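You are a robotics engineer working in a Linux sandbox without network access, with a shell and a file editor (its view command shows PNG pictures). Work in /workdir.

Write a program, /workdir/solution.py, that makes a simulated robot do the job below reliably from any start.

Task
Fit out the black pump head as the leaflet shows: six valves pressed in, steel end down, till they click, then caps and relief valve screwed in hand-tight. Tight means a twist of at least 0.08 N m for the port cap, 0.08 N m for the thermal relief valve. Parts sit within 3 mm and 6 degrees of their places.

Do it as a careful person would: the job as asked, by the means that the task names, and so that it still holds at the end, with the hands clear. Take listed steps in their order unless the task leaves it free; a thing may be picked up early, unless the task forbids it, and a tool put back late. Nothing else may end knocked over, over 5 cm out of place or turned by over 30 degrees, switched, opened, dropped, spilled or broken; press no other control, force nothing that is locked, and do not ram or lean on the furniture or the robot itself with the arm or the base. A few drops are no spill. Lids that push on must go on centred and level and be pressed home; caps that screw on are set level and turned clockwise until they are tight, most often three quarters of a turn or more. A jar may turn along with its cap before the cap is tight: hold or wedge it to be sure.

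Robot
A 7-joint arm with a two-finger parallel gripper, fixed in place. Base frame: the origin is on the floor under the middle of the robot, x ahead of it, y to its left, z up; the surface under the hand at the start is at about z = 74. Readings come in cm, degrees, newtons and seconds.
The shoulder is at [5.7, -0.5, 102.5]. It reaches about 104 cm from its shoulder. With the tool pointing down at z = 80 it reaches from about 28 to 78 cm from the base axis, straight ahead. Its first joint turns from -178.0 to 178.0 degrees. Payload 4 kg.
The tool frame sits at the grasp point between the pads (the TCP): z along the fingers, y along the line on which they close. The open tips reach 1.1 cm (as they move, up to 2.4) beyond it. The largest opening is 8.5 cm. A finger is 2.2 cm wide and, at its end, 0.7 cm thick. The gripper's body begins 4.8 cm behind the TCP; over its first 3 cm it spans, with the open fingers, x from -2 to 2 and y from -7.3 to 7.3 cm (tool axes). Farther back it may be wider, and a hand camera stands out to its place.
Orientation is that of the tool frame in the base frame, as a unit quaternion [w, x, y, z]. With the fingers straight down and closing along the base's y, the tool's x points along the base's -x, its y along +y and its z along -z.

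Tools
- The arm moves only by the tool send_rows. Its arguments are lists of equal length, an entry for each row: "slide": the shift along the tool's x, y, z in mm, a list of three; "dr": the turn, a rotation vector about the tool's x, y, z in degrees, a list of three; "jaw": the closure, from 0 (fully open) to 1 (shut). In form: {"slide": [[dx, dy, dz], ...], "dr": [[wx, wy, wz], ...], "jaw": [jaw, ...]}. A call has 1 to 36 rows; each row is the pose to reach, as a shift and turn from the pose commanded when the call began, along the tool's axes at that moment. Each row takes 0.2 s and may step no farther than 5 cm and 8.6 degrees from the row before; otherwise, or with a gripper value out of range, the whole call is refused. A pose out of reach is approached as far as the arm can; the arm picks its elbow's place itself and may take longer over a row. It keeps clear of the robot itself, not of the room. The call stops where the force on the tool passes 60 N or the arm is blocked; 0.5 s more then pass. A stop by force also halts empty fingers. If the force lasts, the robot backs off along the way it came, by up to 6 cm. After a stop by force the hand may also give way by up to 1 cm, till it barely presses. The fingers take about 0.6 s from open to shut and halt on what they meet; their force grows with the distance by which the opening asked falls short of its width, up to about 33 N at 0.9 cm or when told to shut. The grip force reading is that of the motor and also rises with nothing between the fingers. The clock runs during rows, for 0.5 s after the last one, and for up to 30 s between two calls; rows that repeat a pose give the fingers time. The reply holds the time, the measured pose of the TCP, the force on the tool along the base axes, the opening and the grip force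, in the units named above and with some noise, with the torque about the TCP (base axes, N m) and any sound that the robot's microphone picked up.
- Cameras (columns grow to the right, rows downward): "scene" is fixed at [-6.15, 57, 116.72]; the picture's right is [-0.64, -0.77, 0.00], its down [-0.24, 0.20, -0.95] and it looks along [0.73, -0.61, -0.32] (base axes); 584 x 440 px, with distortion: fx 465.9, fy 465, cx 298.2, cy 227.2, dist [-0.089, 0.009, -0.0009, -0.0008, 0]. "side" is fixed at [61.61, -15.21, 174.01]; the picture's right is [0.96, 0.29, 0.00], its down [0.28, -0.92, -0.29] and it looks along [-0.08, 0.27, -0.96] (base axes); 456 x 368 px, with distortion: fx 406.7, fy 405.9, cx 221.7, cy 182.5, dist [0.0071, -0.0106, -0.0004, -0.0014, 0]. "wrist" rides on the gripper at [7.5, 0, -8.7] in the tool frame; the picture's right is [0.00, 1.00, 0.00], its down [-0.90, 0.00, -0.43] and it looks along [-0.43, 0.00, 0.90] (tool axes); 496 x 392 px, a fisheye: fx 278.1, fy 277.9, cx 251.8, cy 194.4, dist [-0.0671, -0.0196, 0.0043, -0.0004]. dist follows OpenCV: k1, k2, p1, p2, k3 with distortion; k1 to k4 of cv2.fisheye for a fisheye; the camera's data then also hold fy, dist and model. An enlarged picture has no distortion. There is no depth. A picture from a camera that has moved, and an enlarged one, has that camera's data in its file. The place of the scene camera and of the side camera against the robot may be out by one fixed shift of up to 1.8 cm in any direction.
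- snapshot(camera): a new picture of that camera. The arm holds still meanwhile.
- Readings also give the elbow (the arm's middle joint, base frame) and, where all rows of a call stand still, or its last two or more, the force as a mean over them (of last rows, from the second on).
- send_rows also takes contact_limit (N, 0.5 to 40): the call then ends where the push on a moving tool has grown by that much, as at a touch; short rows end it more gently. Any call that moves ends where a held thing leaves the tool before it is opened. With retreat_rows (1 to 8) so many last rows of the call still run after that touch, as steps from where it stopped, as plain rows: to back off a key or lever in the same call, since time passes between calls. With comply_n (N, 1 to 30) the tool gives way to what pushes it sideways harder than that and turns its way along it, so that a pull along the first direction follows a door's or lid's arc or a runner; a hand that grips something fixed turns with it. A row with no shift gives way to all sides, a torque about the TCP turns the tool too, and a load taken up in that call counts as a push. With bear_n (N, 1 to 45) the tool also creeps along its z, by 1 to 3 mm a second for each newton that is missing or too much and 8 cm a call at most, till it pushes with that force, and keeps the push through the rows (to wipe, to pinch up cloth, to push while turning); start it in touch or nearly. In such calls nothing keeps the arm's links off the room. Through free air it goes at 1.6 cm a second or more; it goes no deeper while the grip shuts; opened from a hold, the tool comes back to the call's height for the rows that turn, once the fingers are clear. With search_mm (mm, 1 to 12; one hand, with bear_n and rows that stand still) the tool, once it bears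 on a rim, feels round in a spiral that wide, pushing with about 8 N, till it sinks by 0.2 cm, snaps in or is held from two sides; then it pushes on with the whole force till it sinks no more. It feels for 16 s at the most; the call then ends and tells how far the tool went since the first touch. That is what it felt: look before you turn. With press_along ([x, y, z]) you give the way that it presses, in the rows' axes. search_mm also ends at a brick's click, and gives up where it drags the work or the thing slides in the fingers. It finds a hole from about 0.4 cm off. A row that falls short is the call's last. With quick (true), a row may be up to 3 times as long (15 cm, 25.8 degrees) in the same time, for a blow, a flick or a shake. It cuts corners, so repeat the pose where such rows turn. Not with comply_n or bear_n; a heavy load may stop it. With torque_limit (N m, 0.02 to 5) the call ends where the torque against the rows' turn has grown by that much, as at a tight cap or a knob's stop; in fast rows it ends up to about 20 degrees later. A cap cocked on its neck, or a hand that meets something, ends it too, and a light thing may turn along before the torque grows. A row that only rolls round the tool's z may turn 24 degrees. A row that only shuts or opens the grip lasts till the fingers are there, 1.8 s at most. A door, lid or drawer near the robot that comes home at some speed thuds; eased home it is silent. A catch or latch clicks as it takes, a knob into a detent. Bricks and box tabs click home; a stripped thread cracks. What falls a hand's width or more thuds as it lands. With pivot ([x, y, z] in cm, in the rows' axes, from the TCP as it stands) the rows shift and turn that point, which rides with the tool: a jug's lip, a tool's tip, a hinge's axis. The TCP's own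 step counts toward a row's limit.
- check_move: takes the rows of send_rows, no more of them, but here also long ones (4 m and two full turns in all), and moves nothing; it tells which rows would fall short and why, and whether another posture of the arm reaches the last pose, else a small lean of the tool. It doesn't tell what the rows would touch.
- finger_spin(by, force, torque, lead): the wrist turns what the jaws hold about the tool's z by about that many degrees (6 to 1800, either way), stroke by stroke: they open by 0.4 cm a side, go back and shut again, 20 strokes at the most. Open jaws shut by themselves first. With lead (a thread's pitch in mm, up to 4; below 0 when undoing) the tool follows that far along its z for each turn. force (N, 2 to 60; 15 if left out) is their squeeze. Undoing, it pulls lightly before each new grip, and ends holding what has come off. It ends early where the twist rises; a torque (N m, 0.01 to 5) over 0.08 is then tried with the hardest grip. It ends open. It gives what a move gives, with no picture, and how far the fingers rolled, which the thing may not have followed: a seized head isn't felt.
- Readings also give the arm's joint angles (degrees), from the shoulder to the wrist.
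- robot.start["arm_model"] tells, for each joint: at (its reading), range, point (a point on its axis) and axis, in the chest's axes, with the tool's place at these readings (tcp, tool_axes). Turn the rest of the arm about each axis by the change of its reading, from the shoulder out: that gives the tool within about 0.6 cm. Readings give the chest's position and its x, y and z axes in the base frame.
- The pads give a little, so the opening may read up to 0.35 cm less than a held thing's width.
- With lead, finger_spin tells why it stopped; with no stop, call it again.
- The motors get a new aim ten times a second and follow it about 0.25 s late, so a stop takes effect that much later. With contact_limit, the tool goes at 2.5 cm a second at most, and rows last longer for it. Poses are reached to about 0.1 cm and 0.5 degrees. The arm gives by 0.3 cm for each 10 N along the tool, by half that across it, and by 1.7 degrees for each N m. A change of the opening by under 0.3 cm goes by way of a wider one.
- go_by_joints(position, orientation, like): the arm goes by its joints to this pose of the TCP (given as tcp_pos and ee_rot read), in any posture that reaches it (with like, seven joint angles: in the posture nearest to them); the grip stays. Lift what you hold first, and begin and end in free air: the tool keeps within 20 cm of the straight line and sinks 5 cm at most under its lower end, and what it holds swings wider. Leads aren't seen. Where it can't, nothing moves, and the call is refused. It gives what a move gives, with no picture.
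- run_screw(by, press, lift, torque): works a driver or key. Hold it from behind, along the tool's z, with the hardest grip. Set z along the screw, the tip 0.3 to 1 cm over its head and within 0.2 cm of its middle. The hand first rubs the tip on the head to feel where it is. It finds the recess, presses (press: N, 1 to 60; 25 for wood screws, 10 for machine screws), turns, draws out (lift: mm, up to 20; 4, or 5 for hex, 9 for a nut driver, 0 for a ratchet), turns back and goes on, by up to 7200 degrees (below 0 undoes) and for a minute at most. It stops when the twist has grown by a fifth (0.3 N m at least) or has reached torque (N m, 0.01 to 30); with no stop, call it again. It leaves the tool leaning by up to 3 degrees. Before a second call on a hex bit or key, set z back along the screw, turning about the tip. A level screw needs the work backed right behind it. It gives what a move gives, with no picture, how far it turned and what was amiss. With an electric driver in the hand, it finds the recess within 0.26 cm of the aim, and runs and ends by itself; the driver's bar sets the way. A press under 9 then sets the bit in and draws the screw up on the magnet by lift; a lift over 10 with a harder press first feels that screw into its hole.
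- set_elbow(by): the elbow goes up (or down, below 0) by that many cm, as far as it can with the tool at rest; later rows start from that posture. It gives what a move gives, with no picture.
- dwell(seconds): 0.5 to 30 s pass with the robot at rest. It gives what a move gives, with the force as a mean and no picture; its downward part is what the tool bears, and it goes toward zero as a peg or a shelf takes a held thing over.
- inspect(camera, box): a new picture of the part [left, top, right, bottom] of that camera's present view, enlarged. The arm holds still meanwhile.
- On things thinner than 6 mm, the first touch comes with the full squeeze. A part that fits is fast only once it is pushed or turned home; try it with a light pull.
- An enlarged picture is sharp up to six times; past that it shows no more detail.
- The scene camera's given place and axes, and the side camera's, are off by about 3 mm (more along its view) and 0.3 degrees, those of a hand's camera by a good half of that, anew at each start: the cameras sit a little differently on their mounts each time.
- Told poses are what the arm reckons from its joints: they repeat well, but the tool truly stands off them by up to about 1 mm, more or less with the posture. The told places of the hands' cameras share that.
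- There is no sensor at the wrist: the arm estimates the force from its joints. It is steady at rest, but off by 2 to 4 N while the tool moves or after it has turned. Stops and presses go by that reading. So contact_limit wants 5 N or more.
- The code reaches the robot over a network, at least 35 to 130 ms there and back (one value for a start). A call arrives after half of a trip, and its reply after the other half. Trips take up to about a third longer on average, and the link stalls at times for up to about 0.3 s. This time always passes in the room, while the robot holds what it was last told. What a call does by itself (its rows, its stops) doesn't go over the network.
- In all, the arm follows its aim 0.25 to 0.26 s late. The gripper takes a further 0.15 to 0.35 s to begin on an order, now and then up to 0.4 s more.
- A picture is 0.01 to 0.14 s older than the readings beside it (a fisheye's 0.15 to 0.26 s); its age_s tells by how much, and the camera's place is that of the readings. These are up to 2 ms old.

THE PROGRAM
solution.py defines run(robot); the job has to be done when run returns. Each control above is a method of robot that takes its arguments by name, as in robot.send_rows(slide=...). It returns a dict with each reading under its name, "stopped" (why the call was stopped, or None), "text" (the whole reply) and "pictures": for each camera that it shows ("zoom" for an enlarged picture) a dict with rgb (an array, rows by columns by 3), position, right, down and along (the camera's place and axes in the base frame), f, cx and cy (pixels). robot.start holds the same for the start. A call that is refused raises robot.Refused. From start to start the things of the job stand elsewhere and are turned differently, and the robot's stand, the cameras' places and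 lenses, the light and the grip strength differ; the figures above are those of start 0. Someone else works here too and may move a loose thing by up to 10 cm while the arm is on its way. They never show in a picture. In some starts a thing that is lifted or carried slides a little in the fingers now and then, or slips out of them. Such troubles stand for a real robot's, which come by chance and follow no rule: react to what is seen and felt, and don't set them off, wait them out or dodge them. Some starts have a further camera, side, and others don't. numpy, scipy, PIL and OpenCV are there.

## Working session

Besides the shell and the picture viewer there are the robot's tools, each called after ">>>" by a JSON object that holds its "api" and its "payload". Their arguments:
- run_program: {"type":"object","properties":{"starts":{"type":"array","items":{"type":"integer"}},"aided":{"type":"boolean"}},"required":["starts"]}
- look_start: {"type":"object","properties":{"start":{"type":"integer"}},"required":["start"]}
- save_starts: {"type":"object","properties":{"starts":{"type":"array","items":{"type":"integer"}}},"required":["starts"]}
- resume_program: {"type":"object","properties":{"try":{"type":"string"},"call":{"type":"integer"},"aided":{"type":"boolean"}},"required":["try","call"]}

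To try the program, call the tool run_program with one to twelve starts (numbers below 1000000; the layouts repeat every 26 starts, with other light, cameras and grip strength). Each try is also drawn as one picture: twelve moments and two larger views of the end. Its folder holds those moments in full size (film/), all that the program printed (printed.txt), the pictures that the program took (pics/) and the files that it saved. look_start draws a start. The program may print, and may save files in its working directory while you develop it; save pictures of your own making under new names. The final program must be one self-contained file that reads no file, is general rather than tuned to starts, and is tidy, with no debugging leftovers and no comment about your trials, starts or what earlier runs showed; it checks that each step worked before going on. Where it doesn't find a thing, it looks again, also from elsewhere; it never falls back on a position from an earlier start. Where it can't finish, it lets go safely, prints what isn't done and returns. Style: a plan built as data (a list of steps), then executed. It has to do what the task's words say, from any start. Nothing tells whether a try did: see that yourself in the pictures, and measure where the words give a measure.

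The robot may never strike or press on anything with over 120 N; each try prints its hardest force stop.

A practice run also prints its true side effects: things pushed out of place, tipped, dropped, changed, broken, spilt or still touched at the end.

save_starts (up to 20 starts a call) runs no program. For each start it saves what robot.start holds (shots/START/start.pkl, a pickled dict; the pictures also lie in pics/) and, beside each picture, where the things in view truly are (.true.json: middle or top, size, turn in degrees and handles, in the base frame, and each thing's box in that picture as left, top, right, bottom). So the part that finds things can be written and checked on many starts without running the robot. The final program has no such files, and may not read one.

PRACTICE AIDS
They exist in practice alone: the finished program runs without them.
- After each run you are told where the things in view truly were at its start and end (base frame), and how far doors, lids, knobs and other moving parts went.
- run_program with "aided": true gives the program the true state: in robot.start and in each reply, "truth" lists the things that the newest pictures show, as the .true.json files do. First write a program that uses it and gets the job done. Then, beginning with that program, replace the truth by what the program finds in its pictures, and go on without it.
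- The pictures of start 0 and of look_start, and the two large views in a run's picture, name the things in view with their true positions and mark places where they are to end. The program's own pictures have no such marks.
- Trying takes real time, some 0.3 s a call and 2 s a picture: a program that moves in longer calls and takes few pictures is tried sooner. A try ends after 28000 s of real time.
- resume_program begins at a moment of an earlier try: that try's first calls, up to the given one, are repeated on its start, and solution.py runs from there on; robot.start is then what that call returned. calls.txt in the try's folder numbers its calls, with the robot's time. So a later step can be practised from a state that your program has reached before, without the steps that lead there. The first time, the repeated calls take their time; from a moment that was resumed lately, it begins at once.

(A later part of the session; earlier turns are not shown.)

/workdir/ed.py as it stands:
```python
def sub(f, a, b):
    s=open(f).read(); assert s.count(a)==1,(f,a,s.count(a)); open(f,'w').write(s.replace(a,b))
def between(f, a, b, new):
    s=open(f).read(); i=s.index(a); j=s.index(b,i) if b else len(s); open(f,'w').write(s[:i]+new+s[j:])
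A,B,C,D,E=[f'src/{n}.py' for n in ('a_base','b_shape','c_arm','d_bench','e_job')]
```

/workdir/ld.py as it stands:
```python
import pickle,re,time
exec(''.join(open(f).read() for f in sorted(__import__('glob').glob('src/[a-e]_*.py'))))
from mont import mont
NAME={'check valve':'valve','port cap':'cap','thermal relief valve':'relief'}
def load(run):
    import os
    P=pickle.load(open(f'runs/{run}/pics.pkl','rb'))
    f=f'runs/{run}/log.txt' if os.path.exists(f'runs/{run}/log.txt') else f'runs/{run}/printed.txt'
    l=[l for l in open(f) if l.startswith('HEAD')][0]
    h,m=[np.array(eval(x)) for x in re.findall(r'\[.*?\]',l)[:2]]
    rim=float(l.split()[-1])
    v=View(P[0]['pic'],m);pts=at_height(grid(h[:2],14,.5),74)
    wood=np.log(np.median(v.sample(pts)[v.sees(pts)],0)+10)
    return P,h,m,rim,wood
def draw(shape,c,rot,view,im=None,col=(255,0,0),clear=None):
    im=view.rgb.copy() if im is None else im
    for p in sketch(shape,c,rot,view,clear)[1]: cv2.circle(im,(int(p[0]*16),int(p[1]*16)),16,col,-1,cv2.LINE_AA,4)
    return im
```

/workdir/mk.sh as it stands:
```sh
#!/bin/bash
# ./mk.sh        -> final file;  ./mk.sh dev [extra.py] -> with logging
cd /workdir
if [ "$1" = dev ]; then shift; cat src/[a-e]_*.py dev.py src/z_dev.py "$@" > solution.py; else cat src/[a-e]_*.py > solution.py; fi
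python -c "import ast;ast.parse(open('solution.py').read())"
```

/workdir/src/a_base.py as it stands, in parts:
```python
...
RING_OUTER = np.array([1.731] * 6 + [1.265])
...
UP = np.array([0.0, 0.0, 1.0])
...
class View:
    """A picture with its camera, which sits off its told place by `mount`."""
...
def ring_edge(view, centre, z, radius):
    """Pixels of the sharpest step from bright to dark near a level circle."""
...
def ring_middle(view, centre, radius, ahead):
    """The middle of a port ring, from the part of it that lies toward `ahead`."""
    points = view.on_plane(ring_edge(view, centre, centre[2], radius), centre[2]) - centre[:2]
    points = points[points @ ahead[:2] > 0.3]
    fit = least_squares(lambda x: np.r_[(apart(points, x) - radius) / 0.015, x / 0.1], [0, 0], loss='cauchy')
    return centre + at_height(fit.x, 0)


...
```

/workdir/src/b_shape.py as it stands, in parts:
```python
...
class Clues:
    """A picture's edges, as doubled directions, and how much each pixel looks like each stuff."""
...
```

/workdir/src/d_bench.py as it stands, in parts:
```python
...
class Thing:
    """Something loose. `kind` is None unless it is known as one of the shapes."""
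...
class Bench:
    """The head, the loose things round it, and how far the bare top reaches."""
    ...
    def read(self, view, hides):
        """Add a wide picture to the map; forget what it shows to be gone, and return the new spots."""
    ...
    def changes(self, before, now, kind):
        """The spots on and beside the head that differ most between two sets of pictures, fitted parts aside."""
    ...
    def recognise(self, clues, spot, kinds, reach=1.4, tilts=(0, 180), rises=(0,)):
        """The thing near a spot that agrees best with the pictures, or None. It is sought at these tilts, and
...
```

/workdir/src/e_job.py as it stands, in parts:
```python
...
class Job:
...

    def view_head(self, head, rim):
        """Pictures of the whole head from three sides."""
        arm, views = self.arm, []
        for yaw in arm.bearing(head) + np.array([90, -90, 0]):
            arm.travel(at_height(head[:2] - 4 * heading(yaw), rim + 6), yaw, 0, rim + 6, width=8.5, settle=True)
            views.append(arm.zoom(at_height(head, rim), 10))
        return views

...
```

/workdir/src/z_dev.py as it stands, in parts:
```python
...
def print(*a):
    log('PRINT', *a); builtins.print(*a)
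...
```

>>> {"api": "run_program", "payload": {"starts": [52,53,54,55,56,57,58,59,60,61,62,63], "aided": true}}

```text
start 52: the program crashed; ended at 87 s after 76 calls; force stops 0; side effects: vh valve4 is still touched; picture: runs/013_start52/film.png
truly, at the start (base frame, cm): check valve middle [42.0, 6.2, 75.2], turned -104.0 degrees; check valve middle [52.0, 28.7, 75.2], turned -118.0 degrees; check valve middle [56.6, 1.4, 75.2], turned -36.0 degrees; check valve middle [68.8, 34.4, 75.2], turned -63.0 degrees; check valve middle [50.2, 10.6, 75.2], turned -26.0 degrees; check valve middle [47.5, 17.9, 75.2], turned -148.0 degrees; port cap middle [76.2, 0.9, 75.1], turned -146.0 degrees; port cap middle [80.5, 8.7, 75.1], turned 46.0 degrees; port cap middle [49.1, 2.8, 75.1], turned 102.0 degrees; port cap middle [72.3, 26.8, 75.1], turned -104.0 degrees; port cap middle [63.3, -0.7, 75.1], turned -97.0 degrees; port cap middle [82.3, 17.9, 75.1], turned 27.0 degrees; thermal relief valve middle [49.9, 22.8, 76.1], turned -172.0 degrees
truly, at the end (base frame, cm): check valve middle [42.0, 6.2, 75.2], turned -104.0 degrees; check valve middle [52.0, 28.7, 75.2], turned -118.0 degrees; check valve middle [56.6, 1.4, 75.2], turned -36.0 degrees; check valve middle [68.8, 34.4, 75.2], turned -63.0 degrees; check valve middle [60.6, 19.2, 83.0], turned -41.0 degrees; check valve middle [47.5, 17.9, 75.2], turned -148.0 degrees; port cap middle [76.2, 0.9, 75.1], turned -146.0 degrees; port cap middle [80.5, 8.7, 75.1], turned 46.0 degrees; port cap middle [49.1, 2.8, 75.1], turned 102.0 degrees; port cap middle [72.3, 26.8, 75.1], turned -104.0 degrees; port cap middle [63.3, -0.7, 75.1], turned -97.0 degrees; port cap middle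 [82.3, 17.9, 75.1], turned 27.0 degrees; thermal relief valve middle [49.9, 22.8, 76.1], turned -172.0 degrees; valve leaflet middle [88.0, 34.4, 87.3], turned -47.0 degrees; ceramic plunger middle [85.5, -1.8, 75.5], turned 140.0 degrees; oil seal middle [81.0, -6.8, 74.4], turned 140.0 degrees
truly, parts that move: light switch rocker turns from -7 (shut) to 7 (open) degrees: 7 at the start, 7 to 7 on the way, 7 at the end
Traceback (most recent call last):
  File "solution.py", line 1199, in run
    try: _run(spy)
         ~~~~^^^^^
  File "solution.py", line 1106, in run
    job.fit(left[0])
    ~~~~~~~^^^^^^^^^
  File "solution.py", line 1174, in g
    try: r = f(self, *a, **k)
             ~^^^^^^^^^^^^^^^
  File "solution.py", line 1074, in fit
    self.set_in(step.port)
    ~~~~~~~~~~~^^^^^^^^^^^
  File "solution.py", line 1174, in g
    try: r = f(self, *a, **k)
             ~^^^^^^^^^^^^^^^
  File "solution.py", line 1000, in set_in
    aim = self.measure_grip(port)
  File "solution.py", line 1174, in g
    try: r = f(self, *a, **k)
             ~^^^^^^^^^^^^^^^
  File "solution.py", line 991, in measure_grip
    return ring_middle(clues[0].view, self.bench.ports[port], RING_OUTER[port], ahead)
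  File "solution.py", line 195, in ring_middle
    points = view.on_plane(ring_edge(view, centre, centre[2], radius), centre[2]) - centre[:2]
                           ~~~~~~~~~^^^^^^^^^^^^^^^^^^^^^^^^^^^^^^^^^
  File "solution.py", line 186, in ring_edge
    points = at_height(centre + radii[:, None, None] * heading(np.arange(0, 360, 5)), z)
                       ~~~~~~~^~~~~~~~~~~~~~~~~~~~~~~~~~~~~~~~~~~~~~~~~~~~~~~~~~~~~~
ValueError: operands could not be broadcast together with shapes (3,) (41,72,2)

start 53: the program crashed; ended at 79 s after 71 calls; force stops 0; side effects: vh valve3 is still touched; picture: runs/013_start53/film.png
truly, at the start (base frame, cm): check valve middle [75.1, 34.2, 75.2], turned -138.0 degrees; check valve middle [39.0, 26.7, 75.2], turned -15.0 degrees; check valve middle [42.7, 20.2, 75.2], turned 80.0 degrees; check valve middle [65.1, 41.9, 75.2], turned 0.0 degrees; check valve middle [47.6, 32.6, 75.2], turned 89.0 degrees; check valve middle [62.8, 45.9, 75.2], turned -146.0 degrees; port cap middle [58.5, 4.1, 75.1], turned 55.0 degrees; port cap middle [46.9, 23.3, 75.1], turned 113.0 degrees; port cap middle [57.7, 48.0, 75.1], turned -51.0 degrees; port cap middle [61.7, 13.7, 75.1], turned 104.0 degrees; port cap middle [73.5, 13.4, 75.1], turned 141.0 degrees; port cap middle [54.6, 11.5, 75.1], turned -84.0 degrees; thermal relief valve middle [49.9, 38.4, 76.1], turned 79.0 degrees
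truly, at the end (base frame, cm): check valve middle [75.1, 34.2, 75.2], turned -138.0 degrees; check valve middle [39.0, 26.7, 75.2], turned -15.0 degrees; check valve middle [42.7, 20.2, 75.2], turned 80.0 degrees; check valve middle [60.6, 33.1, 83.1], turned -54.0 degrees; check valve middle [47.6, 32.6, 75.2], turned 89.0 degrees; check valve middle [62.8, 45.9, 75.2], turned -146.0 degrees; port cap middle [58.5, 4.1, 75.1], turned 55.0 degrees; port cap middle [46.9, 23.3, 75.1], turned 113.0 degrees; port cap middle [57.7, 48.0, 75.1], turned -51.0 degrees; port cap middle [61.7, 13.7, 75.1], turned 104.0 degrees; port cap middle [73.5, 13.4, 75.1], turned 141.0 degrees; port cap middle [54.6, 11.5, 75.1], turned -84.0 degrees; thermal relief valve middle [49.9, 38.4, 76.1], turned 79.0 degrees; valve leaflet middle [88.4, 51.1, 87.3], turned -33.0 degrees; ceramic plunger middle [85.5, 12.4, 75.5], turned 140.0 degrees; oil seal middle [81.0, 7.4, 74.4], turned 140.0 degrees
Traceback (most recent call last):
  File "solution.py", line 1199, in run
    try: _run(spy)
         ~~~~^^^^^
  File "solution.py", line 1106, in run
    job.fit(left[0])
    ~~~~~~~^^^^^^^^^
  File "solution.py", line 1174, in g
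    try: r = f(self, *a, **k)
             ~^^^^^^^^^^^^^^^
  File "solution.py", line 1074, in fit
    self.set_in(step.port)
    ~~~~~~~~~~~^^^^^^^^^^^
  File "solution.py", line 1174, in g
    try: r = f(self, *a, **k)
             ~^^^^^^^^^^^^^^^
  File "solution.py", line 1000, in set_in
    aim = self.measure_grip(port)
  File "solution.py", line 1174, in g
    try: r = f(self, *a, **k)
             ~^^^^^^^^^^^^^^^
  File "solution.py", line 991, in measure_grip
    return ring_middle(clues[0].view, self.bench.ports[port], RING_OUTER[port], ahead)
  File "solution.py", line 195, in ring_middle
    points = view.on_plane(ring_edge(view, centre, centre[2], radius), centre[2]) - centre[:2]
                           ~~~~~~~~~^^^^^^^^^^^^^^^^^^^^^^^^^^^^^^^^^
  File "solution.py", line 186, in ring_edge
    points = at_height(centre + radii[:, None, None] * heading(np.arange(0, 360, 5)), z)
                       ~~~~~~~^~~~~~~~~~~~~~~~~~~~~~~~~~~~~~~~~~~~~~~~~~~~~~~~~~~~~~
ValueError: operands could not be broadcast together with shapes (3,) (41,72,2)

start 54: the program crashed; ended at 101 s after 91 calls; force stops 0; side effects: vh valve5 is still touched; picture: runs/013_start54/film.png
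truly, at the start (base frame, cm): check valve middle [30.7, 40.9, 75.2], turned 61.0 degrees; check valve middle [36.6, 52.4, 75.2], turned 119.0 degrees; check valve middle [56.9, 29.8, 75.2], turned 78.0 degrees; check valve middle [29.6, 32.4, 75.2], turned -129.0 degrees; check valve middle [46.6, 62.2, 75.2], turned -161.0 degrees; check valve middle [42.0, 50.7, 75.2], turned 155.0 degrees; port cap middle [43.7, 19.2, 75.1], turned 11.0 degrees; port cap middle [58.9, 56.3, 75.1], turned 169.0 degrees; port cap middle [58.5, 22.1, 75.1], turned -57.0 degrees; port cap middle [45.9, 54.1, 75.1], turned -150.0 degrees; port cap middle [53.4, 49.9, 75.1], turned -74.0 degrees; port cap middle [67.6, 36.5, 75.1], turned -23.0 degrees; thermal relief valve middle [52.0, 19.3, 76.1], turned -54.0 degrees; valve leaflet middle [24.6, 62.2, 87.3], turned 50.0 degrees
truly, at the end (base frame, cm): check valve middle [30.7, 40.9, 75.2], turned 61.0 degrees; check valve middle [36.6, 52.4, 75.2], turned 119.0 degrees; check valve middle [61.1, 24.5, 75.2], turned 72.0 degrees; check valve middle [29.6, 32.4, 75.2], turned -129.0 degrees; check valve middle [46.6, 62.2, 75.2], turned -161.0 degrees; check valve middle [41.1, 35.8, 83.0], turned -168.0 degrees; port cap middle [43.7, 19.2, 75.1], turned 11.0 degrees; port cap middle [58.9, 56.3, 75.1], turned 169.0 degrees; port cap middle [58.5, 22.1, 75.1], turned -57.0 degrees; port cap middle [45.9, 54.1, 75.1], turned -150.0 degrees; port cap middle [53.4, 49.9, 75.1], turned -74.0 degrees; port cap middle [67.6, 36.5, 75.1], turned -23.0 degrees; thermal relief valve middle [52.0, 19.3, 76.1], turned -54.0 degrees; valve leaflet middle [24.6, 62.2, 87.3], turned 50.0 degrees; ceramic plunger middle [61.9, 60.8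, 75.5], turned -130.0 degrees; oil seal middle [66.9, 56.3, 74.4], turned -130.0 degrees
truly, parts that move: light switch rocker turns from -7 (shut) to 7 (open) degrees: 7 at the start, 7 to 7 on the way, 7 at the end
valve at port 1: the part is not where it was; trying again
Traceback (most recent call last):
  File "solution.py", line 1199, in run
    try: _run(spy)
         ~~~~^^^^^
  File "solution.py", line 1106, in run
    job.fit(left[0])
    ~~~~~~~^^^^^^^^^
  File "solution.py", line 1174, in g
    try: r = f(self, *a, **k)
             ~^^^^^^^^^^^^^^^
  File "solution.py", line 1074, in fit
    self.set_in(step.port)
    ~~~~~~~~~~~^^^^^^^^^^^
  File "solution.py", line 1174, in g
    try: r = f(self, *a, **k)
             ~^^^^^^^^^^^^^^^
  File "solution.py", line 1000, in set_in
    aim = self.measure_grip(port)
  File "solution.py", line 1174, in g
    try: r = f(self, *a, **k)
             ~^^^^^^^^^^^^^^^
  File "solution.py", line 991, in measure_grip
    return ring_middle(clues[0].view, self.bench.ports[port], RING_OUTER[port], ahead)
  File "solution.py", line 195, in ring_middle
    points = view.on_plane(ring_edge(view, centre, centre[2], radius), centre[2]) - centre[:2]
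                           ~~~~~~~~~^^^^^^^^^^^^^^^^^^^^^^^^^^^^^^^^^
  File "solution.py", line 186, in ring_edge
    points = at_height(centre + radii[:, None, None] * heading(np.arange(0, 360, 5)), z)
                       ~~~~~~~^~~~~~~~~~~~~~~~~~~~~~~~~~~~~~~~~~~~~~~~~~~~~~~~~~~~~~
ValueError: operands could not be broadcast together with shapes (3,) (41,72,2)

start 55: the program crashed; ended at 83 s after 72 calls; force stops 0; side effects: vh valve5 is still touched; picture: runs/013_start55/film.png
truly, at the start (base frame, cm): check valve middle [51.0, -1.5, 75.2], turned -155.0 degrees; check valve middle [40.5, -16.1, 75.2], turned -1.0 degrees; check valve middle [41.2, -7.3, 75.2], turned 162.0 degrees; check valve middle [65.6, -7.1, 75.2], turned 12.0 degrees; check valve middle [65.2, -1.2, 75.2], turned -45.0 degrees; check valve middle [44.8, -18.2, 75.2], turned 164.0 degrees; port cap middle [42.4, -29.6, 75.1], turned -27.0 degrees; port cap middle [67.0, -33.7, 75.1], turned 132.0 degrees; port cap middle [70.2, -11.8, 75.1], turned 28.0 degrees; port cap middle [49.5, -32.3, 75.1], turned -22.0 degrees; port cap middle [47.6, -42.8, 75.1], turned -106.0 degrees; port cap middle [67.7, -27.6, 75.1], turned 0.0 degrees; thermal relief valve middle [56.7, -1.3, 76.1], turned -54.0 degrees; oil seal middle [52.5, -47.1, 74.4], turned 95.0 degrees; oil seal middle [52.5, -52.9, 74.4], turned 138.0 degrees; ceramic plunger middle [59.2, -46.7, 75.5], turned 95.0 degrees
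truly, at the end (base frame, cm): check valve middle [51.0, -1.5, 75.2], turned -155.0 degrees; check valve middle [40.5, -16.1, 75.2], turned -1.0 degrees; check valve middle [41.2, -7.3, 75.2], turned 162.0 degrees; check valve middle [65.6, -7.1, 75.2], turned 12.0 degrees; check valve middle [65.2, -1.2, 75.2], turned -45.0 degrees; check valve middle [56.3, -14.4, 82.9], turned 134.0 degrees; port cap middle [42.4, -29.6, 75.1], turned -27.0 degrees; port cap middle [67.0, -33.7, 75.1], turned 132.0 degrees; port cap middle [70.2, -11.8, 75.1], turned 28.0 degrees; port cap middle [49.5, -32.3, 75.1], turned -22.0 degrees; port cap middle [47.6, -42.8, 75.1], turned -106.0 degrees; port cap middle [67.7, -27.6, 75.1], turned 0.0 degrees; thermal relief valve middle [56.7, -1.3, 76.1], turned -54.0 degrees; valve leaflet middle [85.4, -24.4, 87.3], turned -85.0 degrees; ceramic plunger middle [59.2, -46.7, 75.5], turned 95.0 degrees; oil seal middle [52.5, -47.1, 74.4], turned 95.0 degrees
Traceback (most recent call last):
  File "solution.py", line 1199, in run
    try: _run(spy)
         ~~~~^^^^^
  File "solution.py", line 1106, in run
    job.fit(left[0])
    ~~~~~~~^^^^^^^^^
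  File "solution.py", line 1174, in g
    try: r = f(self, *a, **k)
             ~^^^^^^^^^^^^^^^
  File "solution.py", line 1074, in fit
    self.set_in(step.port)
    ~~~~~~~~~~~^^^^^^^^^^^
  File "solution.py", line 1174, in g
    try: r = f(self, *a, **k)
             ~^^^^^^^^^^^^^^^
  File "solution.py", line 1000, in set_in
    aim = self.measure_grip(port)
  File "solution.py", line 1174, in g
    try: r = f(self, *a, **k)
             ~^^^^^^^^^^^^^^^
  File "solution.py", line 991, in measure_grip
    return ring_middle(clues[0].view, self.bench.ports[port], RING_OUTER[port], ahead)
  File "solution.py", line 195, in ring_middle
    points = view.on_plane(ring_edge(view, centre, centre[2], radius), centre[2]) - centre[:2]
                           ~~~~~~~~~^^^^^^^^^^^^^^^^^^^^^^^^^^^^^^^^^
  File "solution.py", line 186, in ring_edge
    points = at_height(centre + radii[:, None, None] * heading(np.arange(0, 360, 5)), z)
                       ~~~~~~~^~~~~~~~~~~~~~~~~~~~~~~~~~~~~~~~~~~~~~~~~~~~~~~~~~~~~~
ValueError: operands could not be broadcast together with shapes (3,) (41,72,2)

start 56: the program crashed; ended at 81 s after 70 calls; force stops 0; side effects: vh valve3 is still touched; picture: runs/013_start56/film.png
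truly, at the start (base frame, cm): check valve middle [47.8, 14.6, 75.2], turned -85.0 degrees; check valve middle [75.2, 33.0, 75.2], turned -45.0 degrees; check valve middle [61.3, 40.5, 75.2], turned 80.0 degrees; check valve middle [52.0, 35.9, 75.2], turned 133.0 degrees; check valve middle [72.3, 29.1, 75.2], turned -29.0 degrees; check valve middle [78.9, 28.4, 75.2], turned 29.0 degrees; port cap middle [52.5, 2.1, 75.1], turned -12.0 degrees; port cap middle [71.8, 10.7, 75.1], turned 18.0 degrees; port cap middle [46.7, 19.6, 75.1], turned 136.0 degrees; port cap middle [55.2, 9.8, 75.1], turned 5.0 degrees; port cap middle [46.6, 31.2, 75.1], turned -103.0 degrees; port cap middle [73.5, 20.3, 75.1], turned 43.0 degrees; thermal relief valve middle [68.2, 37.3, 76.1], turned 116.0 degrees
truly, at the end (base frame, cm): check valve middle [47.8, 14.6, 75.2], turned -85.0 degrees; check valve middle [75.2, 33.0, 75.2], turned -45.0 degrees; check valve middle [61.3, 40.5, 75.2], turned 80.0 degrees; check valve middle [57.1, 29.7, 83.0], turned 145.0 degrees; check valve middle [72.3, 29.1, 75.2], turned -29.0 degrees; check valve middle [78.9, 28.4, 75.2], turned 29.0 degrees; port cap middle [52.5, 2.1, 75.1], turned -12.0 degrees; port cap middle [71.8, 10.7, 75.1], turned 18.0 degrees; port cap middle [46.7, 19.6, 75.1], turned 136.0 degrees; port cap middle [55.2, 9.8, 75.1], turned 5.0 degrees; port cap middle [46.6, 31.2, 75.1], turned -103.0 degrees; port cap middle [73.5, 20.3, 75.1], turned 43.0 degrees; thermal relief valve middle [68.2, 37.3, 76.1], turned 116.0 degrees; valve leaflet middle [83.9, 46.0, 87.3], turned -53.0 degrees; ceramic plunger middle [82.0, 8.8, 75.5], turned 140.0 degrees; oil seal middle [77.5, 3.8, 74.4], turned 140.0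 degrees
Traceback (most recent call last):
  File "solution.py", line 1199, in run
    try: _run(spy)
         ~~~~^^^^^
  File "solution.py", line 1106, in run
    job.fit(left[0])
    ~~~~~~~^^^^^^^^^
  File "solution.py", line 1174, in g
    try: r = f(self, *a, **k)
             ~^^^^^^^^^^^^^^^
  File "solution.py", line 1074, in fit
    self.set_in(step.port)
    ~~~~~~~~~~~^^^^^^^^^^^
  File "solution.py", line 1174, in g
    try: r = f(self, *a, **k)
             ~^^^^^^^^^^^^^^^
  File "solution.py", line 1000, in set_in
    aim = self.measure_grip(port)
  File "solution.py", line 1174, in g
    try: r = f(self, *a, **k)
             ~^^^^^^^^^^^^^^^
  File "solution.py", line 991, in measure_grip
    return ring_middle(clues[0].view, self.bench.ports[port], RING_OUTER[port], ahead)
  File "solution.py", line 195, in ring_middle
    points = view.on_plane(ring_edge(view, centre, centre[2], radius), centre[2]) - centre[:2]
                           ~~~~~~~~~^^^^^^^^^^^^^^^^^^^^^^^^^^^^^^^^^
  File "solution.py", line 186, in ring_edge
    points = at_height(centre + radii[:, None, None] * heading(np.arange(0, 360, 5)), z)
                       ~~~~~~~^~~~~~~~~~~~~~~~~~~~~~~~~~~~~~~~~~~~~~~~~~~~~~~~~~~~~~
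ValueError: operands could not be broadcast together with shapes (3,) (41,72,2)

start 57: the program crashed; ended at 80 s after 69 calls; force stops 0; side effects: vh valve4 is still touched; picture: runs/013_start57/film.png
truly, at the start (base frame, cm): check valve middle [62.2, 11.7, 75.2], turned 59.0 degrees; check valve middle [51.5, 10.8, 75.2], turned 143.0 degrees; check valve middle [75.6, 35.5, 75.2], turned 145.0 degrees; check valve middle [43.6, 35.8, 75.2], turned 179.0 degrees; check valve middle [50.3, 18.4, 75.2], turned -24.0 degrees; check valve middle [41.6, 28.2, 75.2], turned 21.0 degrees; port cap middle [53.9, 6.0, 75.1], turned -154.0 degrees; port cap middle [74.4, 16.8, 75.1], turned 179.0 degrees; port cap middle [33.2, 27.1, 75.1], turned 115.0 degrees; port cap middle [84.4, 21.3, 75.1], turned 101.0 degrees; port cap middle [70.1, 36.8, 75.1], turned 133.0 degrees; port cap middle [66.5, 1.3, 75.1], turned -41.0 degrees; thermal relief valve middle [69.5, 30.9, 76.1], turned -46.0 degrees
truly, at the end (base frame, cm): check valve middle [62.2, 11.7, 75.2], turned 59.0 degrees; check valve middle [51.5, 10.8, 75.2], turned 143.0 degrees; check valve middle [75.6, 35.5, 75.2], turned 145.0 degrees; check valve middle [43.6, 35.8, 75.2], turned 179.0 degrees; check valve middle [57.2, 29.5, 83.0], turned -45.0 degrees; check valve middle [41.6, 28.2, 75.2], turned 21.0 degrees; port cap middle [53.9, 6.0, 75.1], turned -154.0 degrees; port cap middle [74.4, 16.8, 75.1], turned 179.0 degrees; port cap middle [33.2, 27.1, 75.1], turned 115.0 degrees; port cap middle [84.4, 21.3, 75.1], turned 101.0 degrees; port cap middle [70.1, 36.8, 75.1], turned 133.0 degrees; port cap middle [66.5, 1.3, 75.1], turned -41.0 degrees; thermal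 relief valve middle [69.5, 30.9, 76.1], turned -46.0 degrees; valve leaflet middle [87.3, 43.6, 87.3], turned -49.0 degrees; ceramic plunger middle [82.0, 8.8, 75.5], turned 140.0 degrees; oil seal middle [77.5, 3.8, 74.4], turned 140.0 degrees
Traceback (most recent call last):
  File "solution.py", line 1199, in run
    try: _run(spy)
         ~~~~^^^^^
  File "solution.py", line 1106, in run
    job.fit(left[0])
    ~~~~~~~^^^^^^^^^
  File "solution.py", line 1174, in g
    try: r = f(self, *a, **k)
             ~^^^^^^^^^^^^^^^
  File "solution.py", line 1074, in fit
    self.set_in(step.port)
    ~~~~~~~~~~~^^^^^^^^^^^
  File "solution.py", line 1174, in g
    try: r = f(self, *a, **k)
             ~^^^^^^^^^^^^^^^
  File "solution.py", line 1000, in set_in
    aim = self.measure_grip(port)
  File "solution.py", line 1174, in g
    try: r = f(self, *a, **k)
             ~^^^^^^^^^^^^^^^
  File "solution.py", line 991, in measure_grip
    return ring_middle(clues[0].view, self.bench.ports[port], RING_OUTER[port], ahead)
  File "solution.py", line 195, in ring_middle
    points = view.on_plane(ring_edge(view, centre, centre[2], radius), centre[2]) - centre[:2]
                           ~~~~~~~~~^^^^^^^^^^^^^^^^^^^^^^^^^^^^^^^^^
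  File "solution.py", line 186, in ring_edge
    points = at_height(centre + radii[:, None, None] * heading(np.arange(0, 360, 5)), z)
                       ~~~~~~~^~~~~~~~~~~~~~~~~~~~~~~~~~~~~~~~~~~~~~~~~~~~~~~~~~~~~~
ValueError: operands could not be broadcast together with shapes (3,) (41,72,2)

start 58: the program crashed; ended at 80 s after 70 calls; force stops 0; side effects: vh valve1 is still touched; picture: runs/013_start58/film.png
truly, at the start (base frame, cm): check valve middle [43.6, 3.4, 75.2], turned 99.0 degrees; check valve middle [69.4, 24.5, 75.2], turned 120.0 degrees; check valve middle [80.3, 16.7, 75.2], turned -53.0 degrees; check valve middle [47.5, 9.1, 75.2], turned -158.0 degrees; check valve middle [55.1, -2.4, 75.2], turned -128.0 degrees; check valve middle [59.5, 32.6, 75.2], turned 175.0 degrees; port cap middle [78.0, 3.9, 75.1], turned 7.0 degrees; port cap middle [56.4, -13.2, 75.1], turned -105.0 degrees; port cap middle [82.6, 11.3, 75.1], turned -48.0 degrees; port cap middle [74.9, 8.6, 75.1], turned -45.0 degrees; port cap middle [52.2, 12.1, 75.1], turned 144.0 degrees; port cap middle [77.8, -13.2, 75.1], turned -87.0 degrees; thermal relief valve middle [46.4, 17.0, 76.1], turned 42.0 degrees
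truly, at the end (base frame, cm): check valve middle [43.6, 3.4, 75.2], turned 99.0 degrees; check valve middle [60.6, 19.1, 83.0], turned 99.0 degrees; check valve middle [80.3, 16.7, 75.2], turned -53.0 degrees; check valve middle [47.5, 9.1, 75.2], turned -158.0 degrees; check valve middle [55.1, -2.4, 75.2], turned -128.0 degrees; check valve middle [59.5, 32.6, 75.2], turned 175.0 degrees; port cap middle [78.0, 3.9, 75.1], turned 7.0 degrees; port cap middle [56.4, -13.2, 75.1], turned -105.0 degrees; port cap middle [82.6, 11.3, 75.1], turned -48.0 degrees; port cap middle [74.9, 8.6, 75.1], turned -45.0 degrees; port cap middle [52.2, 12.1, 75.1], turned 144.0 degrees; port cap middle [77.8, -13.2, 75.1], turned -87.0 degrees; thermal relief valve middle [46.4, 17.0, 76.1], turned 42.0 degrees; valve leaflet middle [83.7, 37.0, 87.3], turned -44.0 degrees; ceramic plunger middle [85.5, -1.8, 75.5], turned 140.0 degrees; oil seal middle [81.0, -6.8, 74.4], turned 140.0 degrees
truly, parts that move: light switch rocker turns from -7 (shut) to 7 (open) degrees: 7 at the start, 7 to 7 on the way, 7 at the end
Traceback (most recent call last):
  File "solution.py", line 1199, in run
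    try: _run(spy)
         ~~~~^^^^^
  File "solution.py", line 1106, in run
    job.fit(left[0])
    ~~~~~~~^^^^^^^^^
  File "solution.py", line 1174, in g
    try: r = f(self, *a, **k)
             ~^^^^^^^^^^^^^^^
  File "solution.py", line 1074, in fit
    self.set_in(step.port)
    ~~~~~~~~~~~^^^^^^^^^^^
  File "solution.py", line 1174, in g
    try: r = f(self, *a, **k)
             ~^^^^^^^^^^^^^^^
  File "solution.py", line 1000, in set_in
    aim = self.measure_grip(port)
  File "solution.py", line 1174, in g
    try: r = f(self, *a, **k)
             ~^^^^^^^^^^^^^^^
  File "solution.py", line 991, in measure_grip
    return ring_middle(clues[0].view, self.bench.ports[port], RING_OUTER[port], ahead)
  File "solution.py", line 195, in ring_middle
    points = view.on_plane(ring_edge(view, centre, centre[2], radius), centre[2]) - centre[:2]
                           ~~~~~~~~~^^^^^^^^^^^^^^^^^^^^^^^^^^^^^^^^^
  File "solution.py", line 186, in ring_edge
    points = at_height(centre + radii[:, None, None] * heading(np.arange(0, 360, 5)), z)
                       ~~~~~~~^~~~~~~~~~~~~~~~~~~~~~~~~~~~~~~~~~~~~~~~~~~~~~~~~~~~~~
ValueError: operands could not be broadcast together with shapes (3,) (41,72,2)

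start 59: the program crashed; ended at 79 s after 70 calls; force stops 0; side effects: vh valve1 is still touched; picture: runs/013_start59/film.png
truly, at the start (base frame, cm): check valve middle [36.5, -33.2, 75.2], turned 137.0 degrees; check valve middle [57.9, -11.3, 75.2], turned 36.0 degrees; check valve middle [51.3, -9.0, 75.2], turned -84.0 degrees; check valve middle [70.7, -8.9, 75.2], turned 146.0 degrees; check valve middle [59.3, -6.7, 75.2], turned -139.0 degrees; check valve middle [66.2, -3.1, 75.2], turned -21.0 degrees; port cap middle [68.7, -35.4, 75.1], turned 91.0 degrees; port cap middle [54.4, -40.0, 75.1], turned 106.0 degrees; port cap middle [61.8, -44.9, 75.1], turned 16.0 degrees; port cap middle [42.7, -31.7, 75.1], turned -168.0 degrees; port cap middle [41.8, -19.3, 75.1], turned 38.0 degrees; port cap middle [68.2, -45.7, 75.1], turned 46.0 degrees; thermal relief valve middle [45.6, -13.2, 76.1], turned 42.0 degrees; valve leaflet middle [87.9, -27.5, 87.3], turned -83.0 degrees
truly, at the end (base frame, cm): check valve middle [36.5, -33.2, 75.2], turned 137.0 degrees; check valve middle [56.3, -19.5, 83.0], turned -6.0 degrees; check valve middle [51.3, -9.0, 75.2], turned -84.0 degrees; check valve middle [70.7, -8.9, 75.2], turned 146.0 degrees; check valve middle [59.3, -6.7, 75.2], turned -139.0 degrees; check valve middle [66.2, -3.1, 75.2], turned -21.0 degrees; port cap middle [68.7, -35.4, 75.1], turned 91.0 degrees; port cap middle [54.4, -40.0, 75.1], turned 106.0 degrees; port cap middle [61.8, -44.9, 75.1], turned 16.0 degrees; port cap middle [42.7, -31.7, 75.1], turned -168.0 degrees; port cap middle [41.8, -19.3, 75.1], turned 38.0 degrees; port cap middle [68.2, -45.7, 75.1], turned 46.0 degrees; thermal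 relief valve middle [45.6, -13.2, 76.1], turned 42.0 degrees; valve leaflet middle [87.9, -27.5, 87.3], turned -83.0 degrees; ceramic plunger middle [59.2, -51.7, 75.5], turned 95.0 degrees; oil seal middle [52.5, -52.1, 74.4], turned 95.0 degrees
truly, parts that move: light switch rocker turns from -7 (shut) to 7 (open) degrees: 7 at the start, 7 to 7 on the way, 7 at the end
Traceback (most recent call last):
  File "solution.py", line 1199, in run
    try: _run(spy)
         ~~~~^^^^^
  File "solution.py", line 1106, in run
    job.fit(left[0])
    ~~~~~~~^^^^^^^^^
  File "solution.py", line 1174, in g
    try: r = f(self, *a, **k)
             ~^^^^^^^^^^^^^^^
  File "solution.py", line 1074, in fit
    self.set_in(step.port)
    ~~~~~~~~~~~^^^^^^^^^^^
  File "solution.py", line 1174, in g
    try: r = f(self, *a, **k)
             ~^^^^^^^^^^^^^^^
  File "solution.py", line 1000, in set_in
    aim = self.measure_grip(port)
  File "solution.py", line 1174, in g
    try: r = f(self, *a, **k)
             ~^^^^^^^^^^^^^^^
  File "solution.py", line 991, in measure_grip
    return ring_middle(clues[0].view, self.bench.ports[port], RING_OUTER[port], ahead)
  File "solution.py", line 195, in ring_middle
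    points = view.on_plane(ring_edge(view, centre, centre[2], radius), centre[2]) - centre[:2]
                           ~~~~~~~~~^^^^^^^^^^^^^^^^^^^^^^^^^^^^^^^^^
  File "solution.py", line 186, in ring_edge
    points = at_height(centre + radii[:, None, None] * heading(np.arange(0, 360, 5)), z)
                       ~~~~~~~^~~~~~~~~~~~~~~~~~~~~~~~~~~~~~~~~~~~~~~~~~~~~~~~~~~~~~
ValueError: operands could not be broadcast together with shapes (3,) (41,72,2)

start 60: the program crashed; ended at 78 s after 71 calls; force stops 0; side effects: vh valve0 is still touched; picture: runs/013_start60/film.png
truly, at the start (base frame, cm): check valve middle [44.9, -27.0, 75.2], turned -35.0 degrees; check valve middle [63.0, -13.0, 75.2], turned 38.0 degrees; check valve middle [39.5, -17.1, 75.2], turned 153.0 degrees; check valve middle [69.5, -24.5, 75.2], turned -61.0 degrees; check valve middle [65.2, -33.0, 75.2], turned 42.0 degrees; check valve middle [45.1, -12.0, 75.2], turned 5.0 degrees; port cap middle [53.9, -43.2, 75.1], turned 81.0 degrees; port cap middle [68.7, -39.9, 75.1], turned 98.0 degrees; port cap middle [36.0, -29.5, 75.1], turned -95.0 degrees; port cap middle [41.8, -34.5, 75.1], turned -38.0 degrees; port cap middle [62.4, -39.3, 75.1], turned 10.0 degrees; port cap middle [35.3, -36.6, 75.1], turned 158.0 degrees; thermal relief valve middle [57.3, -6.4, 76.1], turned 152.0 degrees; oil seal middle [59.8, -39.7, 74.4], turned 114.0 degrees; ceramic plunger middle [59.2, -51.7, 75.5], turned 95.0 degrees; oil seal middle [52.5, -57.9, 74.4], turned 138.0 degrees
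truly, at the end (base frame, cm): check valve middle [56.4, -19.2, 83.0], turned -65.0 degrees; check valve middle [63.0, -13.0, 75.2], turned 38.0 degrees; check valve middle [39.5, -17.1, 75.2], turned 153.0 degrees; check valve middle [69.5, -24.5, 75.2], turned -61.0 degrees; check valve middle [65.2, -33.0, 75.2], turned 42.0 degrees; check valve middle [45.1, -12.0, 75.2], turned 5.0 degrees; port cap middle [53.9, -43.2, 75.1], turned 81.0 degrees; port cap middle [68.7, -39.9, 75.1], turned 98.0 degrees; port cap middle [36.0, -29.5, 75.1], turned -95.0 degrees; port cap middle [41.8, -34.5, 75.1], turned -38.0 degrees; port cap middle [62.4, -39.3, 75.1], turned 10.0 degrees; port cap middle [35.3, -36.6, 75.1], turned 158.0 degrees; thermal relief valve middle [57.3, -6.4, 76.1], turned 152.0 degrees; oil seal middle [59.8, -39.7, 74.4], turned 114.0 degrees; valve leaflet middle [86.6, -25.6, 87.3], turned -99.0 degrees; ceramic plunger middle [59.2, -51.7, 75.5], turned 95.0 degrees
Traceback (most recent call last):
  File "solution.py", line 1199, in run
    try: _run(spy)
         ~~~~^^^^^
  File "solution.py", line 1106, in run
    job.fit(left[0])
    ~~~~~~~^^^^^^^^^
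  File "solution.py", line 1174, in g
    try: r = f(self, *a, **k)
             ~^^^^^^^^^^^^^^^
  File "solution.py", line 1074, in fit
    self.set_in(step.port)
    ~~~~~~~~~~~^^^^^^^^^^^
  File "solution.py", line 1174, in g
    try: r = f(self, *a, **k)
             ~^^^^^^^^^^^^^^^
  File "solution.py", line 1000, in set_in
    aim = self.measure_grip(port)
  File "solution.py", line 1174, in g
    try: r = f(self, *a, **k)
             ~^^^^^^^^^^^^^^^
  File "solution.py", line 991, in measure_grip
    return ring_middle(clues[0].view, self.bench.ports[port], RING_OUTER[port], ahead)
  File "solution.py", line 195, in ring_middle
    points = view.on_plane(ring_edge(view, centre, centre[2], radius), centre[2]) - centre[:2]
                           ~~~~~~~~~^^^^^^^^^^^^^^^^^^^^^^^^^^^^^^^^^
  File "solution.py", line 186, in ring_edge
    points = at_height(centre + radii[:, None, None] * heading(np.arange(0, 360, 5)), z)
                       ~~~~~~~^~~~~~~~~~~~~~~~~~~~~~~~~~~~~~~~~~~~~~~~~~~~~~~~~~~~~~
ValueError: operands could not be broadcast together with shapes (3,) (41,72,2)

start 61: the program crashed; ended at 86 s after 77 calls; force stops 0; side effects: vh valve0 is still touched; picture: runs/013_start61/film.png
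truly, at the start (base frame, cm): check valve middle [49.2, -16.6, 75.2], turned -144.0 degrees; check valve middle [50.4, -25.1, 75.2], turned 70.0 degrees; check valve middle [42.9, -24.5, 75.2], turned -167.0 degrees; check valve middle [71.4, -7.3, 75.2], turned 81.0 degrees; check valve middle [53.6, 3.6, 75.2], turned -109.0 degrees; check valve middle [48.6, -3.3, 75.2], turned 153.0 degrees; port cap middle [61.8, -27.9, 75.1], turned -144.0 degrees; port cap middle [73.9, -22.9, 75.1], turned 70.0 degrees; port cap middle [77.1, -9.3, 75.1], turned -11.0 degrees; port cap middle [35.8, -16.6, 75.1], turned 17.0 degrees; port cap middle [68.2, -31.5, 75.1], turned 153.0 degrees; port cap middle [43.1, -29.2, 75.1], turned -94.0 degrees; thermal relief valve middle [53.2, -2.0, 76.1], turned 36.0 degrees
truly, at the end (base frame, cm): check valve middle [61.3, -9.5, 83.0], turned -167.0 degrees; check valve middle [50.4, -25.1, 75.2], turned 70.0 degrees; check valve middle [42.9, -24.5, 75.2], turned -167.0 degrees; check valve middle [71.4, -7.3, 75.2], turned 81.0 degrees; check valve middle [53.6, 3.6, 75.2], turned -109.0 degrees; check valve middle [48.6, -3.3, 75.2], turned 153.0 degrees; port cap middle [61.8, -27.9, 75.1], turned -144.0 degrees; port cap middle [73.9, -22.9, 75.1], turned 70.0 degrees; port cap middle [77.1, -9.3, 75.1], turned -11.0 degrees; port cap middle [35.8, -16.6, 75.1], turned 17.0 degrees; port cap middle [68.2, -31.5, 75.1], turned 153.0 degrees; port cap middle [43.1, -29.2, 75.1], turned -94.0 degrees; thermal relief valve middle [53.2, -2.0, 76.1], turned 36.0 degrees; valve leaflet middle [92.7, -22.4, 87.3], turned -88.0 degrees; ceramic plunger middle [64.2, -41.7, 75.5], turned 95.0 degrees; oil seal middle [57.5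, -42.1, 74.4], turned 95.0 degrees
Traceback (most recent call last):
  File "solution.py", line 1199, in run
    try: _run(spy)
         ~~~~^^^^^
  File "solution.py", line 1106, in run
    job.fit(left[0])
    ~~~~~~~^^^^^^^^^
  File "solution.py", line 1174, in g
    try: r = f(self, *a, **k)
             ~^^^^^^^^^^^^^^^
  File "solution.py", line 1074, in fit
    self.set_in(step.port)
    ~~~~~~~~~~~^^^^^^^^^^^
  File "solution.py", line 1174, in g
    try: r = f(self, *a, **k)
             ~^^^^^^^^^^^^^^^
  File "solution.py", line 1000, in set_in
    aim = self.measure_grip(port)
  File "solution.py", line 1174, in g
    try: r = f(self, *a, **k)
             ~^^^^^^^^^^^^^^^
  File "solution.py", line 991, in measure_grip
    return ring_middle(clues[0].view, self.bench.ports[port], RING_OUTER[port], ahead)
  File "solution.py", line 195, in ring_middle
    points = view.on_plane(ring_edge(view, centre, centre[2], radius), centre[2]) - centre[:2]
                           ~~~~~~~~~^^^^^^^^^^^^^^^^^^^^^^^^^^^^^^^^^
  File "solution.py", line 186, in ring_edge
    points = at_height(centre + radii[:, None, None] * heading(np.arange(0, 360, 5)), z)
                       ~~~~~~~^~~~~~~~~~~~~~~~~~~~~~~~~~~~~~~~~~~~~~~~~~~~~~~~~~~~~~
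ValueError: operands could not be broadcast together with shapes (3,) (41,72,2)

start 62: the program crashed; ended at 80 s after 73 calls; force stops 0; side effects: vh valve0 is still touched; picture: runs/013_start62/film.png
truly, at the start (base frame, cm): check valve middle [42.2, -22.4, 75.2], turned -97.0 degrees; check valve middle [55.6, -35.7, 75.2], turned 9.0 degrees; check valve middle [60.8, -36.8, 75.2], turned -126.0 degrees; check valve middle [49.6, -4.9, 75.2], turned 86.0 degrees; check valve middle [42.3, -16.6, 75.2], turned 118.0 degrees; check valve middle [55.4, -4.5, 75.2], turned 52.0 degrees; port cap middle [43.2, -36.8, 75.1], turned -63.0 degrees; port cap middle [49.5, -39.8, 75.1], turned -19.0 degrees; port cap middle [37.0, -38.1, 75.1], turned -62.0 degrees; port cap middle [59.6, -10.7, 75.1], turned -143.0 degrees; port cap middle [38.0, -50.2, 75.1], turned 161.0 degrees; port cap middle [65.8, -37.9, 75.1], turned -152.0 degrees; thermal relief valve middle [65.3, -12.7, 76.1], turned -71.0 degrees
truly, at the end (base frame, cm): check valve middle [56.5, -19.3, 83.0], turned -111.0 degrees; check valve middle [55.6, -35.7, 75.2], turned 9.0 degrees; check valve middle [60.8, -36.8, 75.2], turned -126.0 degrees; check valve middle [49.6, -4.9, 75.2], turned 86.0 degrees; check valve middle [42.3, -16.6, 75.2], turned 118.0 degrees; check valve middle [55.4, -4.5, 75.2], turned 52.0 degrees; port cap middle [43.2, -36.8, 75.1], turned -63.0 degrees; port cap middle [49.5, -39.8, 75.1], turned -19.0 degrees; port cap middle [37.0, -38.1, 75.1], turned -62.0 degrees; port cap middle [59.6, -10.7, 75.1], turned -143.0 degrees; port cap middle [38.0, -50.2, 75.1], turned 161.0 degrees; port cap middle [65.8, -37.9, 75.1],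 turned -152.0 degrees; thermal relief valve middle [65.3, -12.7, 76.1], turned -71.0 degrees; valve leaflet middle [87.0, -30.7, 87.3], turned -82.0 degrees; ceramic plunger middle [59.2, -51.7, 75.5], turned 95.0 degrees; oil seal middle [52.5, -52.1, 74.4], turned 95.0 degrees
truly, parts that move: light switch rocker turns from -7 (shut) to 7 (open) degrees: 7 at the start, 7 to 7 on the way, 7 at the end
Traceback (most recent call last):
  File "solution.py", line 1199, in run
    try: _run(spy)
         ~~~~^^^^^
  File "solution.py", line 1106, in run
    job.fit(left[0])
    ~~~~~~~^^^^^^^^^
  File "solution.py", line 1174, in g
    try: r = f(self, *a, **k)
             ~^^^^^^^^^^^^^^^
  File "solution.py", line 1074, in fit
    self.set_in(step.port)
    ~~~~~~~~~~~^^^^^^^^^^^
  File "solution.py", line 1174, in g
    try: r = f(self, *a, **k)
             ~^^^^^^^^^^^^^^^
  File "solution.py", line 1000, in set_in
    aim = self.measure_grip(port)
  File "solution.py", line 1174, in g
    try: r = f(self, *a, **k)
             ~^^^^^^^^^^^^^^^
  File "solution.py", line 991, in measure_grip
    return ring_middle(clues[0].view, self.bench.ports[port], RING_OUTER[port], ahead)
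  File "solution.py", line 195, in ring_middle
    points = view.on_plane(ring_edge(view, centre, centre[2], radius), centre[2]) - centre[:2]
                           ~~~~~~~~~^^^^^^^^^^^^^^^^^^^^^^^^^^^^^^^^^
  File "solution.py", line 186, in ring_edge
    points = at_height(centre + radii[:, None, None] * heading(np.arange(0, 360, 5)), z)
                       ~~~~~~~^~~~~~~~~~~~~~~~~~~~~~~~~~~~~~~~~~~~~~~~~~~~~~~~~~~~~~
ValueError: operands could not be broadcast together with shapes (3,) (41,72,2)

start 63: the program crashed; ended at 83 s after 74 calls; force stops 0; side effects: vh valve5 is still touched; picture: runs/013_start63/film.png
truly, at the start (base frame, cm): check valve middle [39.8, 41.0, 75.2], turned -81.0 degrees; check valve middle [44.3, 33.3, 75.2], turned -29.0 degrees; check valve middle [44.2, 39.3, 75.2], turned -31.0 degrees; check valve middle [58.1, 54.2, 75.2], turned -34.0 degrees; check valve middle [51.7, 52.6, 75.2], turned 90.0 degrees; check valve middle [51.2, 23.7, 75.2], turned 14.0 degrees; port cap middle [57.1, 49.1, 75.1], turned 37.0 degrees; port cap middle [78.9, 21.5, 75.1], turned 53.0 degrees; port cap middle [72.9, 37.2, 75.1], turned -82.0 degrees; port cap middle [40.2, 26.1, 75.1], turned 172.0 degrees; port cap middle [60.6, 12.9, 75.1], turned 53.0 degrees; port cap middle [64.9, 19.4, 75.1], turned -43.0 degrees; thermal relief valve middle [51.3, 41.9, 76.1], turned -50.0 degrees
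truly, at the end (base frame, cm): check valve middle [39.8, 41.0, 75.2], turned -81.0 degrees; check valve middle [44.3, 33.3, 75.2], turned -29.0 degrees; check valve middle [44.2, 39.3, 75.2], turned -31.0 degrees; check valve middle [58.1, 54.2, 75.2], turned -34.0 degrees; check valve middle [51.7, 52.6, 75.2], turned 90.0 degrees; check valve middle [57.1, 36.9, 83.0], turned -13.0 degrees; port cap middle [57.1, 49.1, 75.1], turned 37.0 degrees; port cap middle [78.9, 21.5, 75.1], turned 53.0 degrees; port cap middle [72.9, 37.2, 75.1], turned -82.0 degrees; port cap middle [40.2, 26.1, 75.1], turned 172.0 degrees; port cap middle [60.6, 12.9, 75.1], turned 53.0 degrees; port cap middle [64.9, 19.4, 75.1], turned -43.0 degrees; thermal relief valve middle [51.3, 41.9, 76.1], turned -50.0 degrees; valve leaflet middle [84.7, 53.6, 87.3], turned -37.0 degrees; ceramic plunger middle [82.0, 15.9, 75.5], turned 140.0 degrees; oil seal middle [77.5, 10.9, 74.4], turned 140.0 degrees
Traceback (most recent call last):
  File "solution.py", line 1199, in run
    try: _run(spy)
         ~~~~^^^^^
  File "solution.py", line 1106, in run
    job.fit(left[0])
    ~~~~~~~^^^^^^^^^
  File "solution.py", line 1174, in g
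    try: r = f(self, *a, **k)
             ~^^^^^^^^^^^^^^^
  File "solution.py", line 1074, in fit
    self.set_in(step.port)
    ~~~~~~~~~~~^^^^^^^^^^^
  File "solution.py", line 1174, in g
    try: r = f(self, *a, **k)
             ~^^^^^^^^^^^^^^^
  File "solution.py", line 1000, in set_in
    aim = self.measure_grip(port)
  File "solution.py", line 1174, in g
    try: r = f(self, *a, **k)
             ~^^^^^^^^^^^^^^^
  File "solution.py", line 991, in measure_grip
    return ring_middle(clues[0].view, self.bench.ports[port], RING_OUTER[port], ahead)
  File "solution.py", line 195, in ring_middle
    points = view.on_plane(ring_edge(view, centre, centre[2], radius), centre[2]) - centre[:2]
                           ~~~~~~~~~^^^^^^^^^^^^^^^^^^^^^^^^^^^^^^^^^
  File "solution.py", line 186, in ring_edge
    points = at_height(centre + radii[:, None, None] * heading(np.arange(0, 360, 5)), z)
                       ~~~~~~~^~~~~~~~~~~~~~~~~~~~~~~~~~~~~~~~~~~~~~~~~~~~~~~~~~~~~~
ValueError: operands could not be broadcast together with shapes (3,) (41,72,2)
```

```bash
cd /workdir && python - <<'E'
exec(open('/workdir/ed.py').read())
sub(A,"ring_edge(view, centre, centre[2], radius)","ring_edge(view, centre[:2], centre[2], radius)")
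E
cat > t19.py <<'E'
exec(open('ld.py').read())
o=[]
for run in ['012_start39','012_start41','012_start46','013_start54']:
    P,h,m,rim,wood=load(run); b=Bench(h,rim)
    for p in P:
        if p['tag'].endswith('measure_grip'):
            port=int(p['tag'].split('/')[0].split()[1]); R=Rotation.from_quat(np.roll(p['rot'],-1)).as_matrix()
            o.append(ring_middle(View(p['pic'],m),b.ports[port],RING_OUTER[port],R[:,0])-b.ports[port])
o=np.array(o); print(len(o),o.mean(0),o.std(0),abs(o).max(0))
V=[View(p['pic'],m) for p in P if p['tag'].endswith('view_head')]; print(len(V))
print(b.changes(V[:3],V[3:6],'valve'))
b.wood=wood; b.fitted=[Thing(b.ports[0]-0.3*UP,kind='valve')]
t=time.time(); print(b.recognise([Clues(v,wood) for v in V[:1]]*2,b.ports[1]+0.8*UP,['valve'],2.0,range(0,181,15),np.arange(-1.6,1.5,0.1)),time.time()-t)
E
python t19.py; ./mk.sh dev drop.py
```

```text
81 [-0.02561686  0.0215009   0.        ] [0.02595185 0.02872734 0.        ] [0.10109622 0.08855876 0.        ]
6
[]
<__main__.Thing object at 0x7fbd33332970> 4.027362585067749
```

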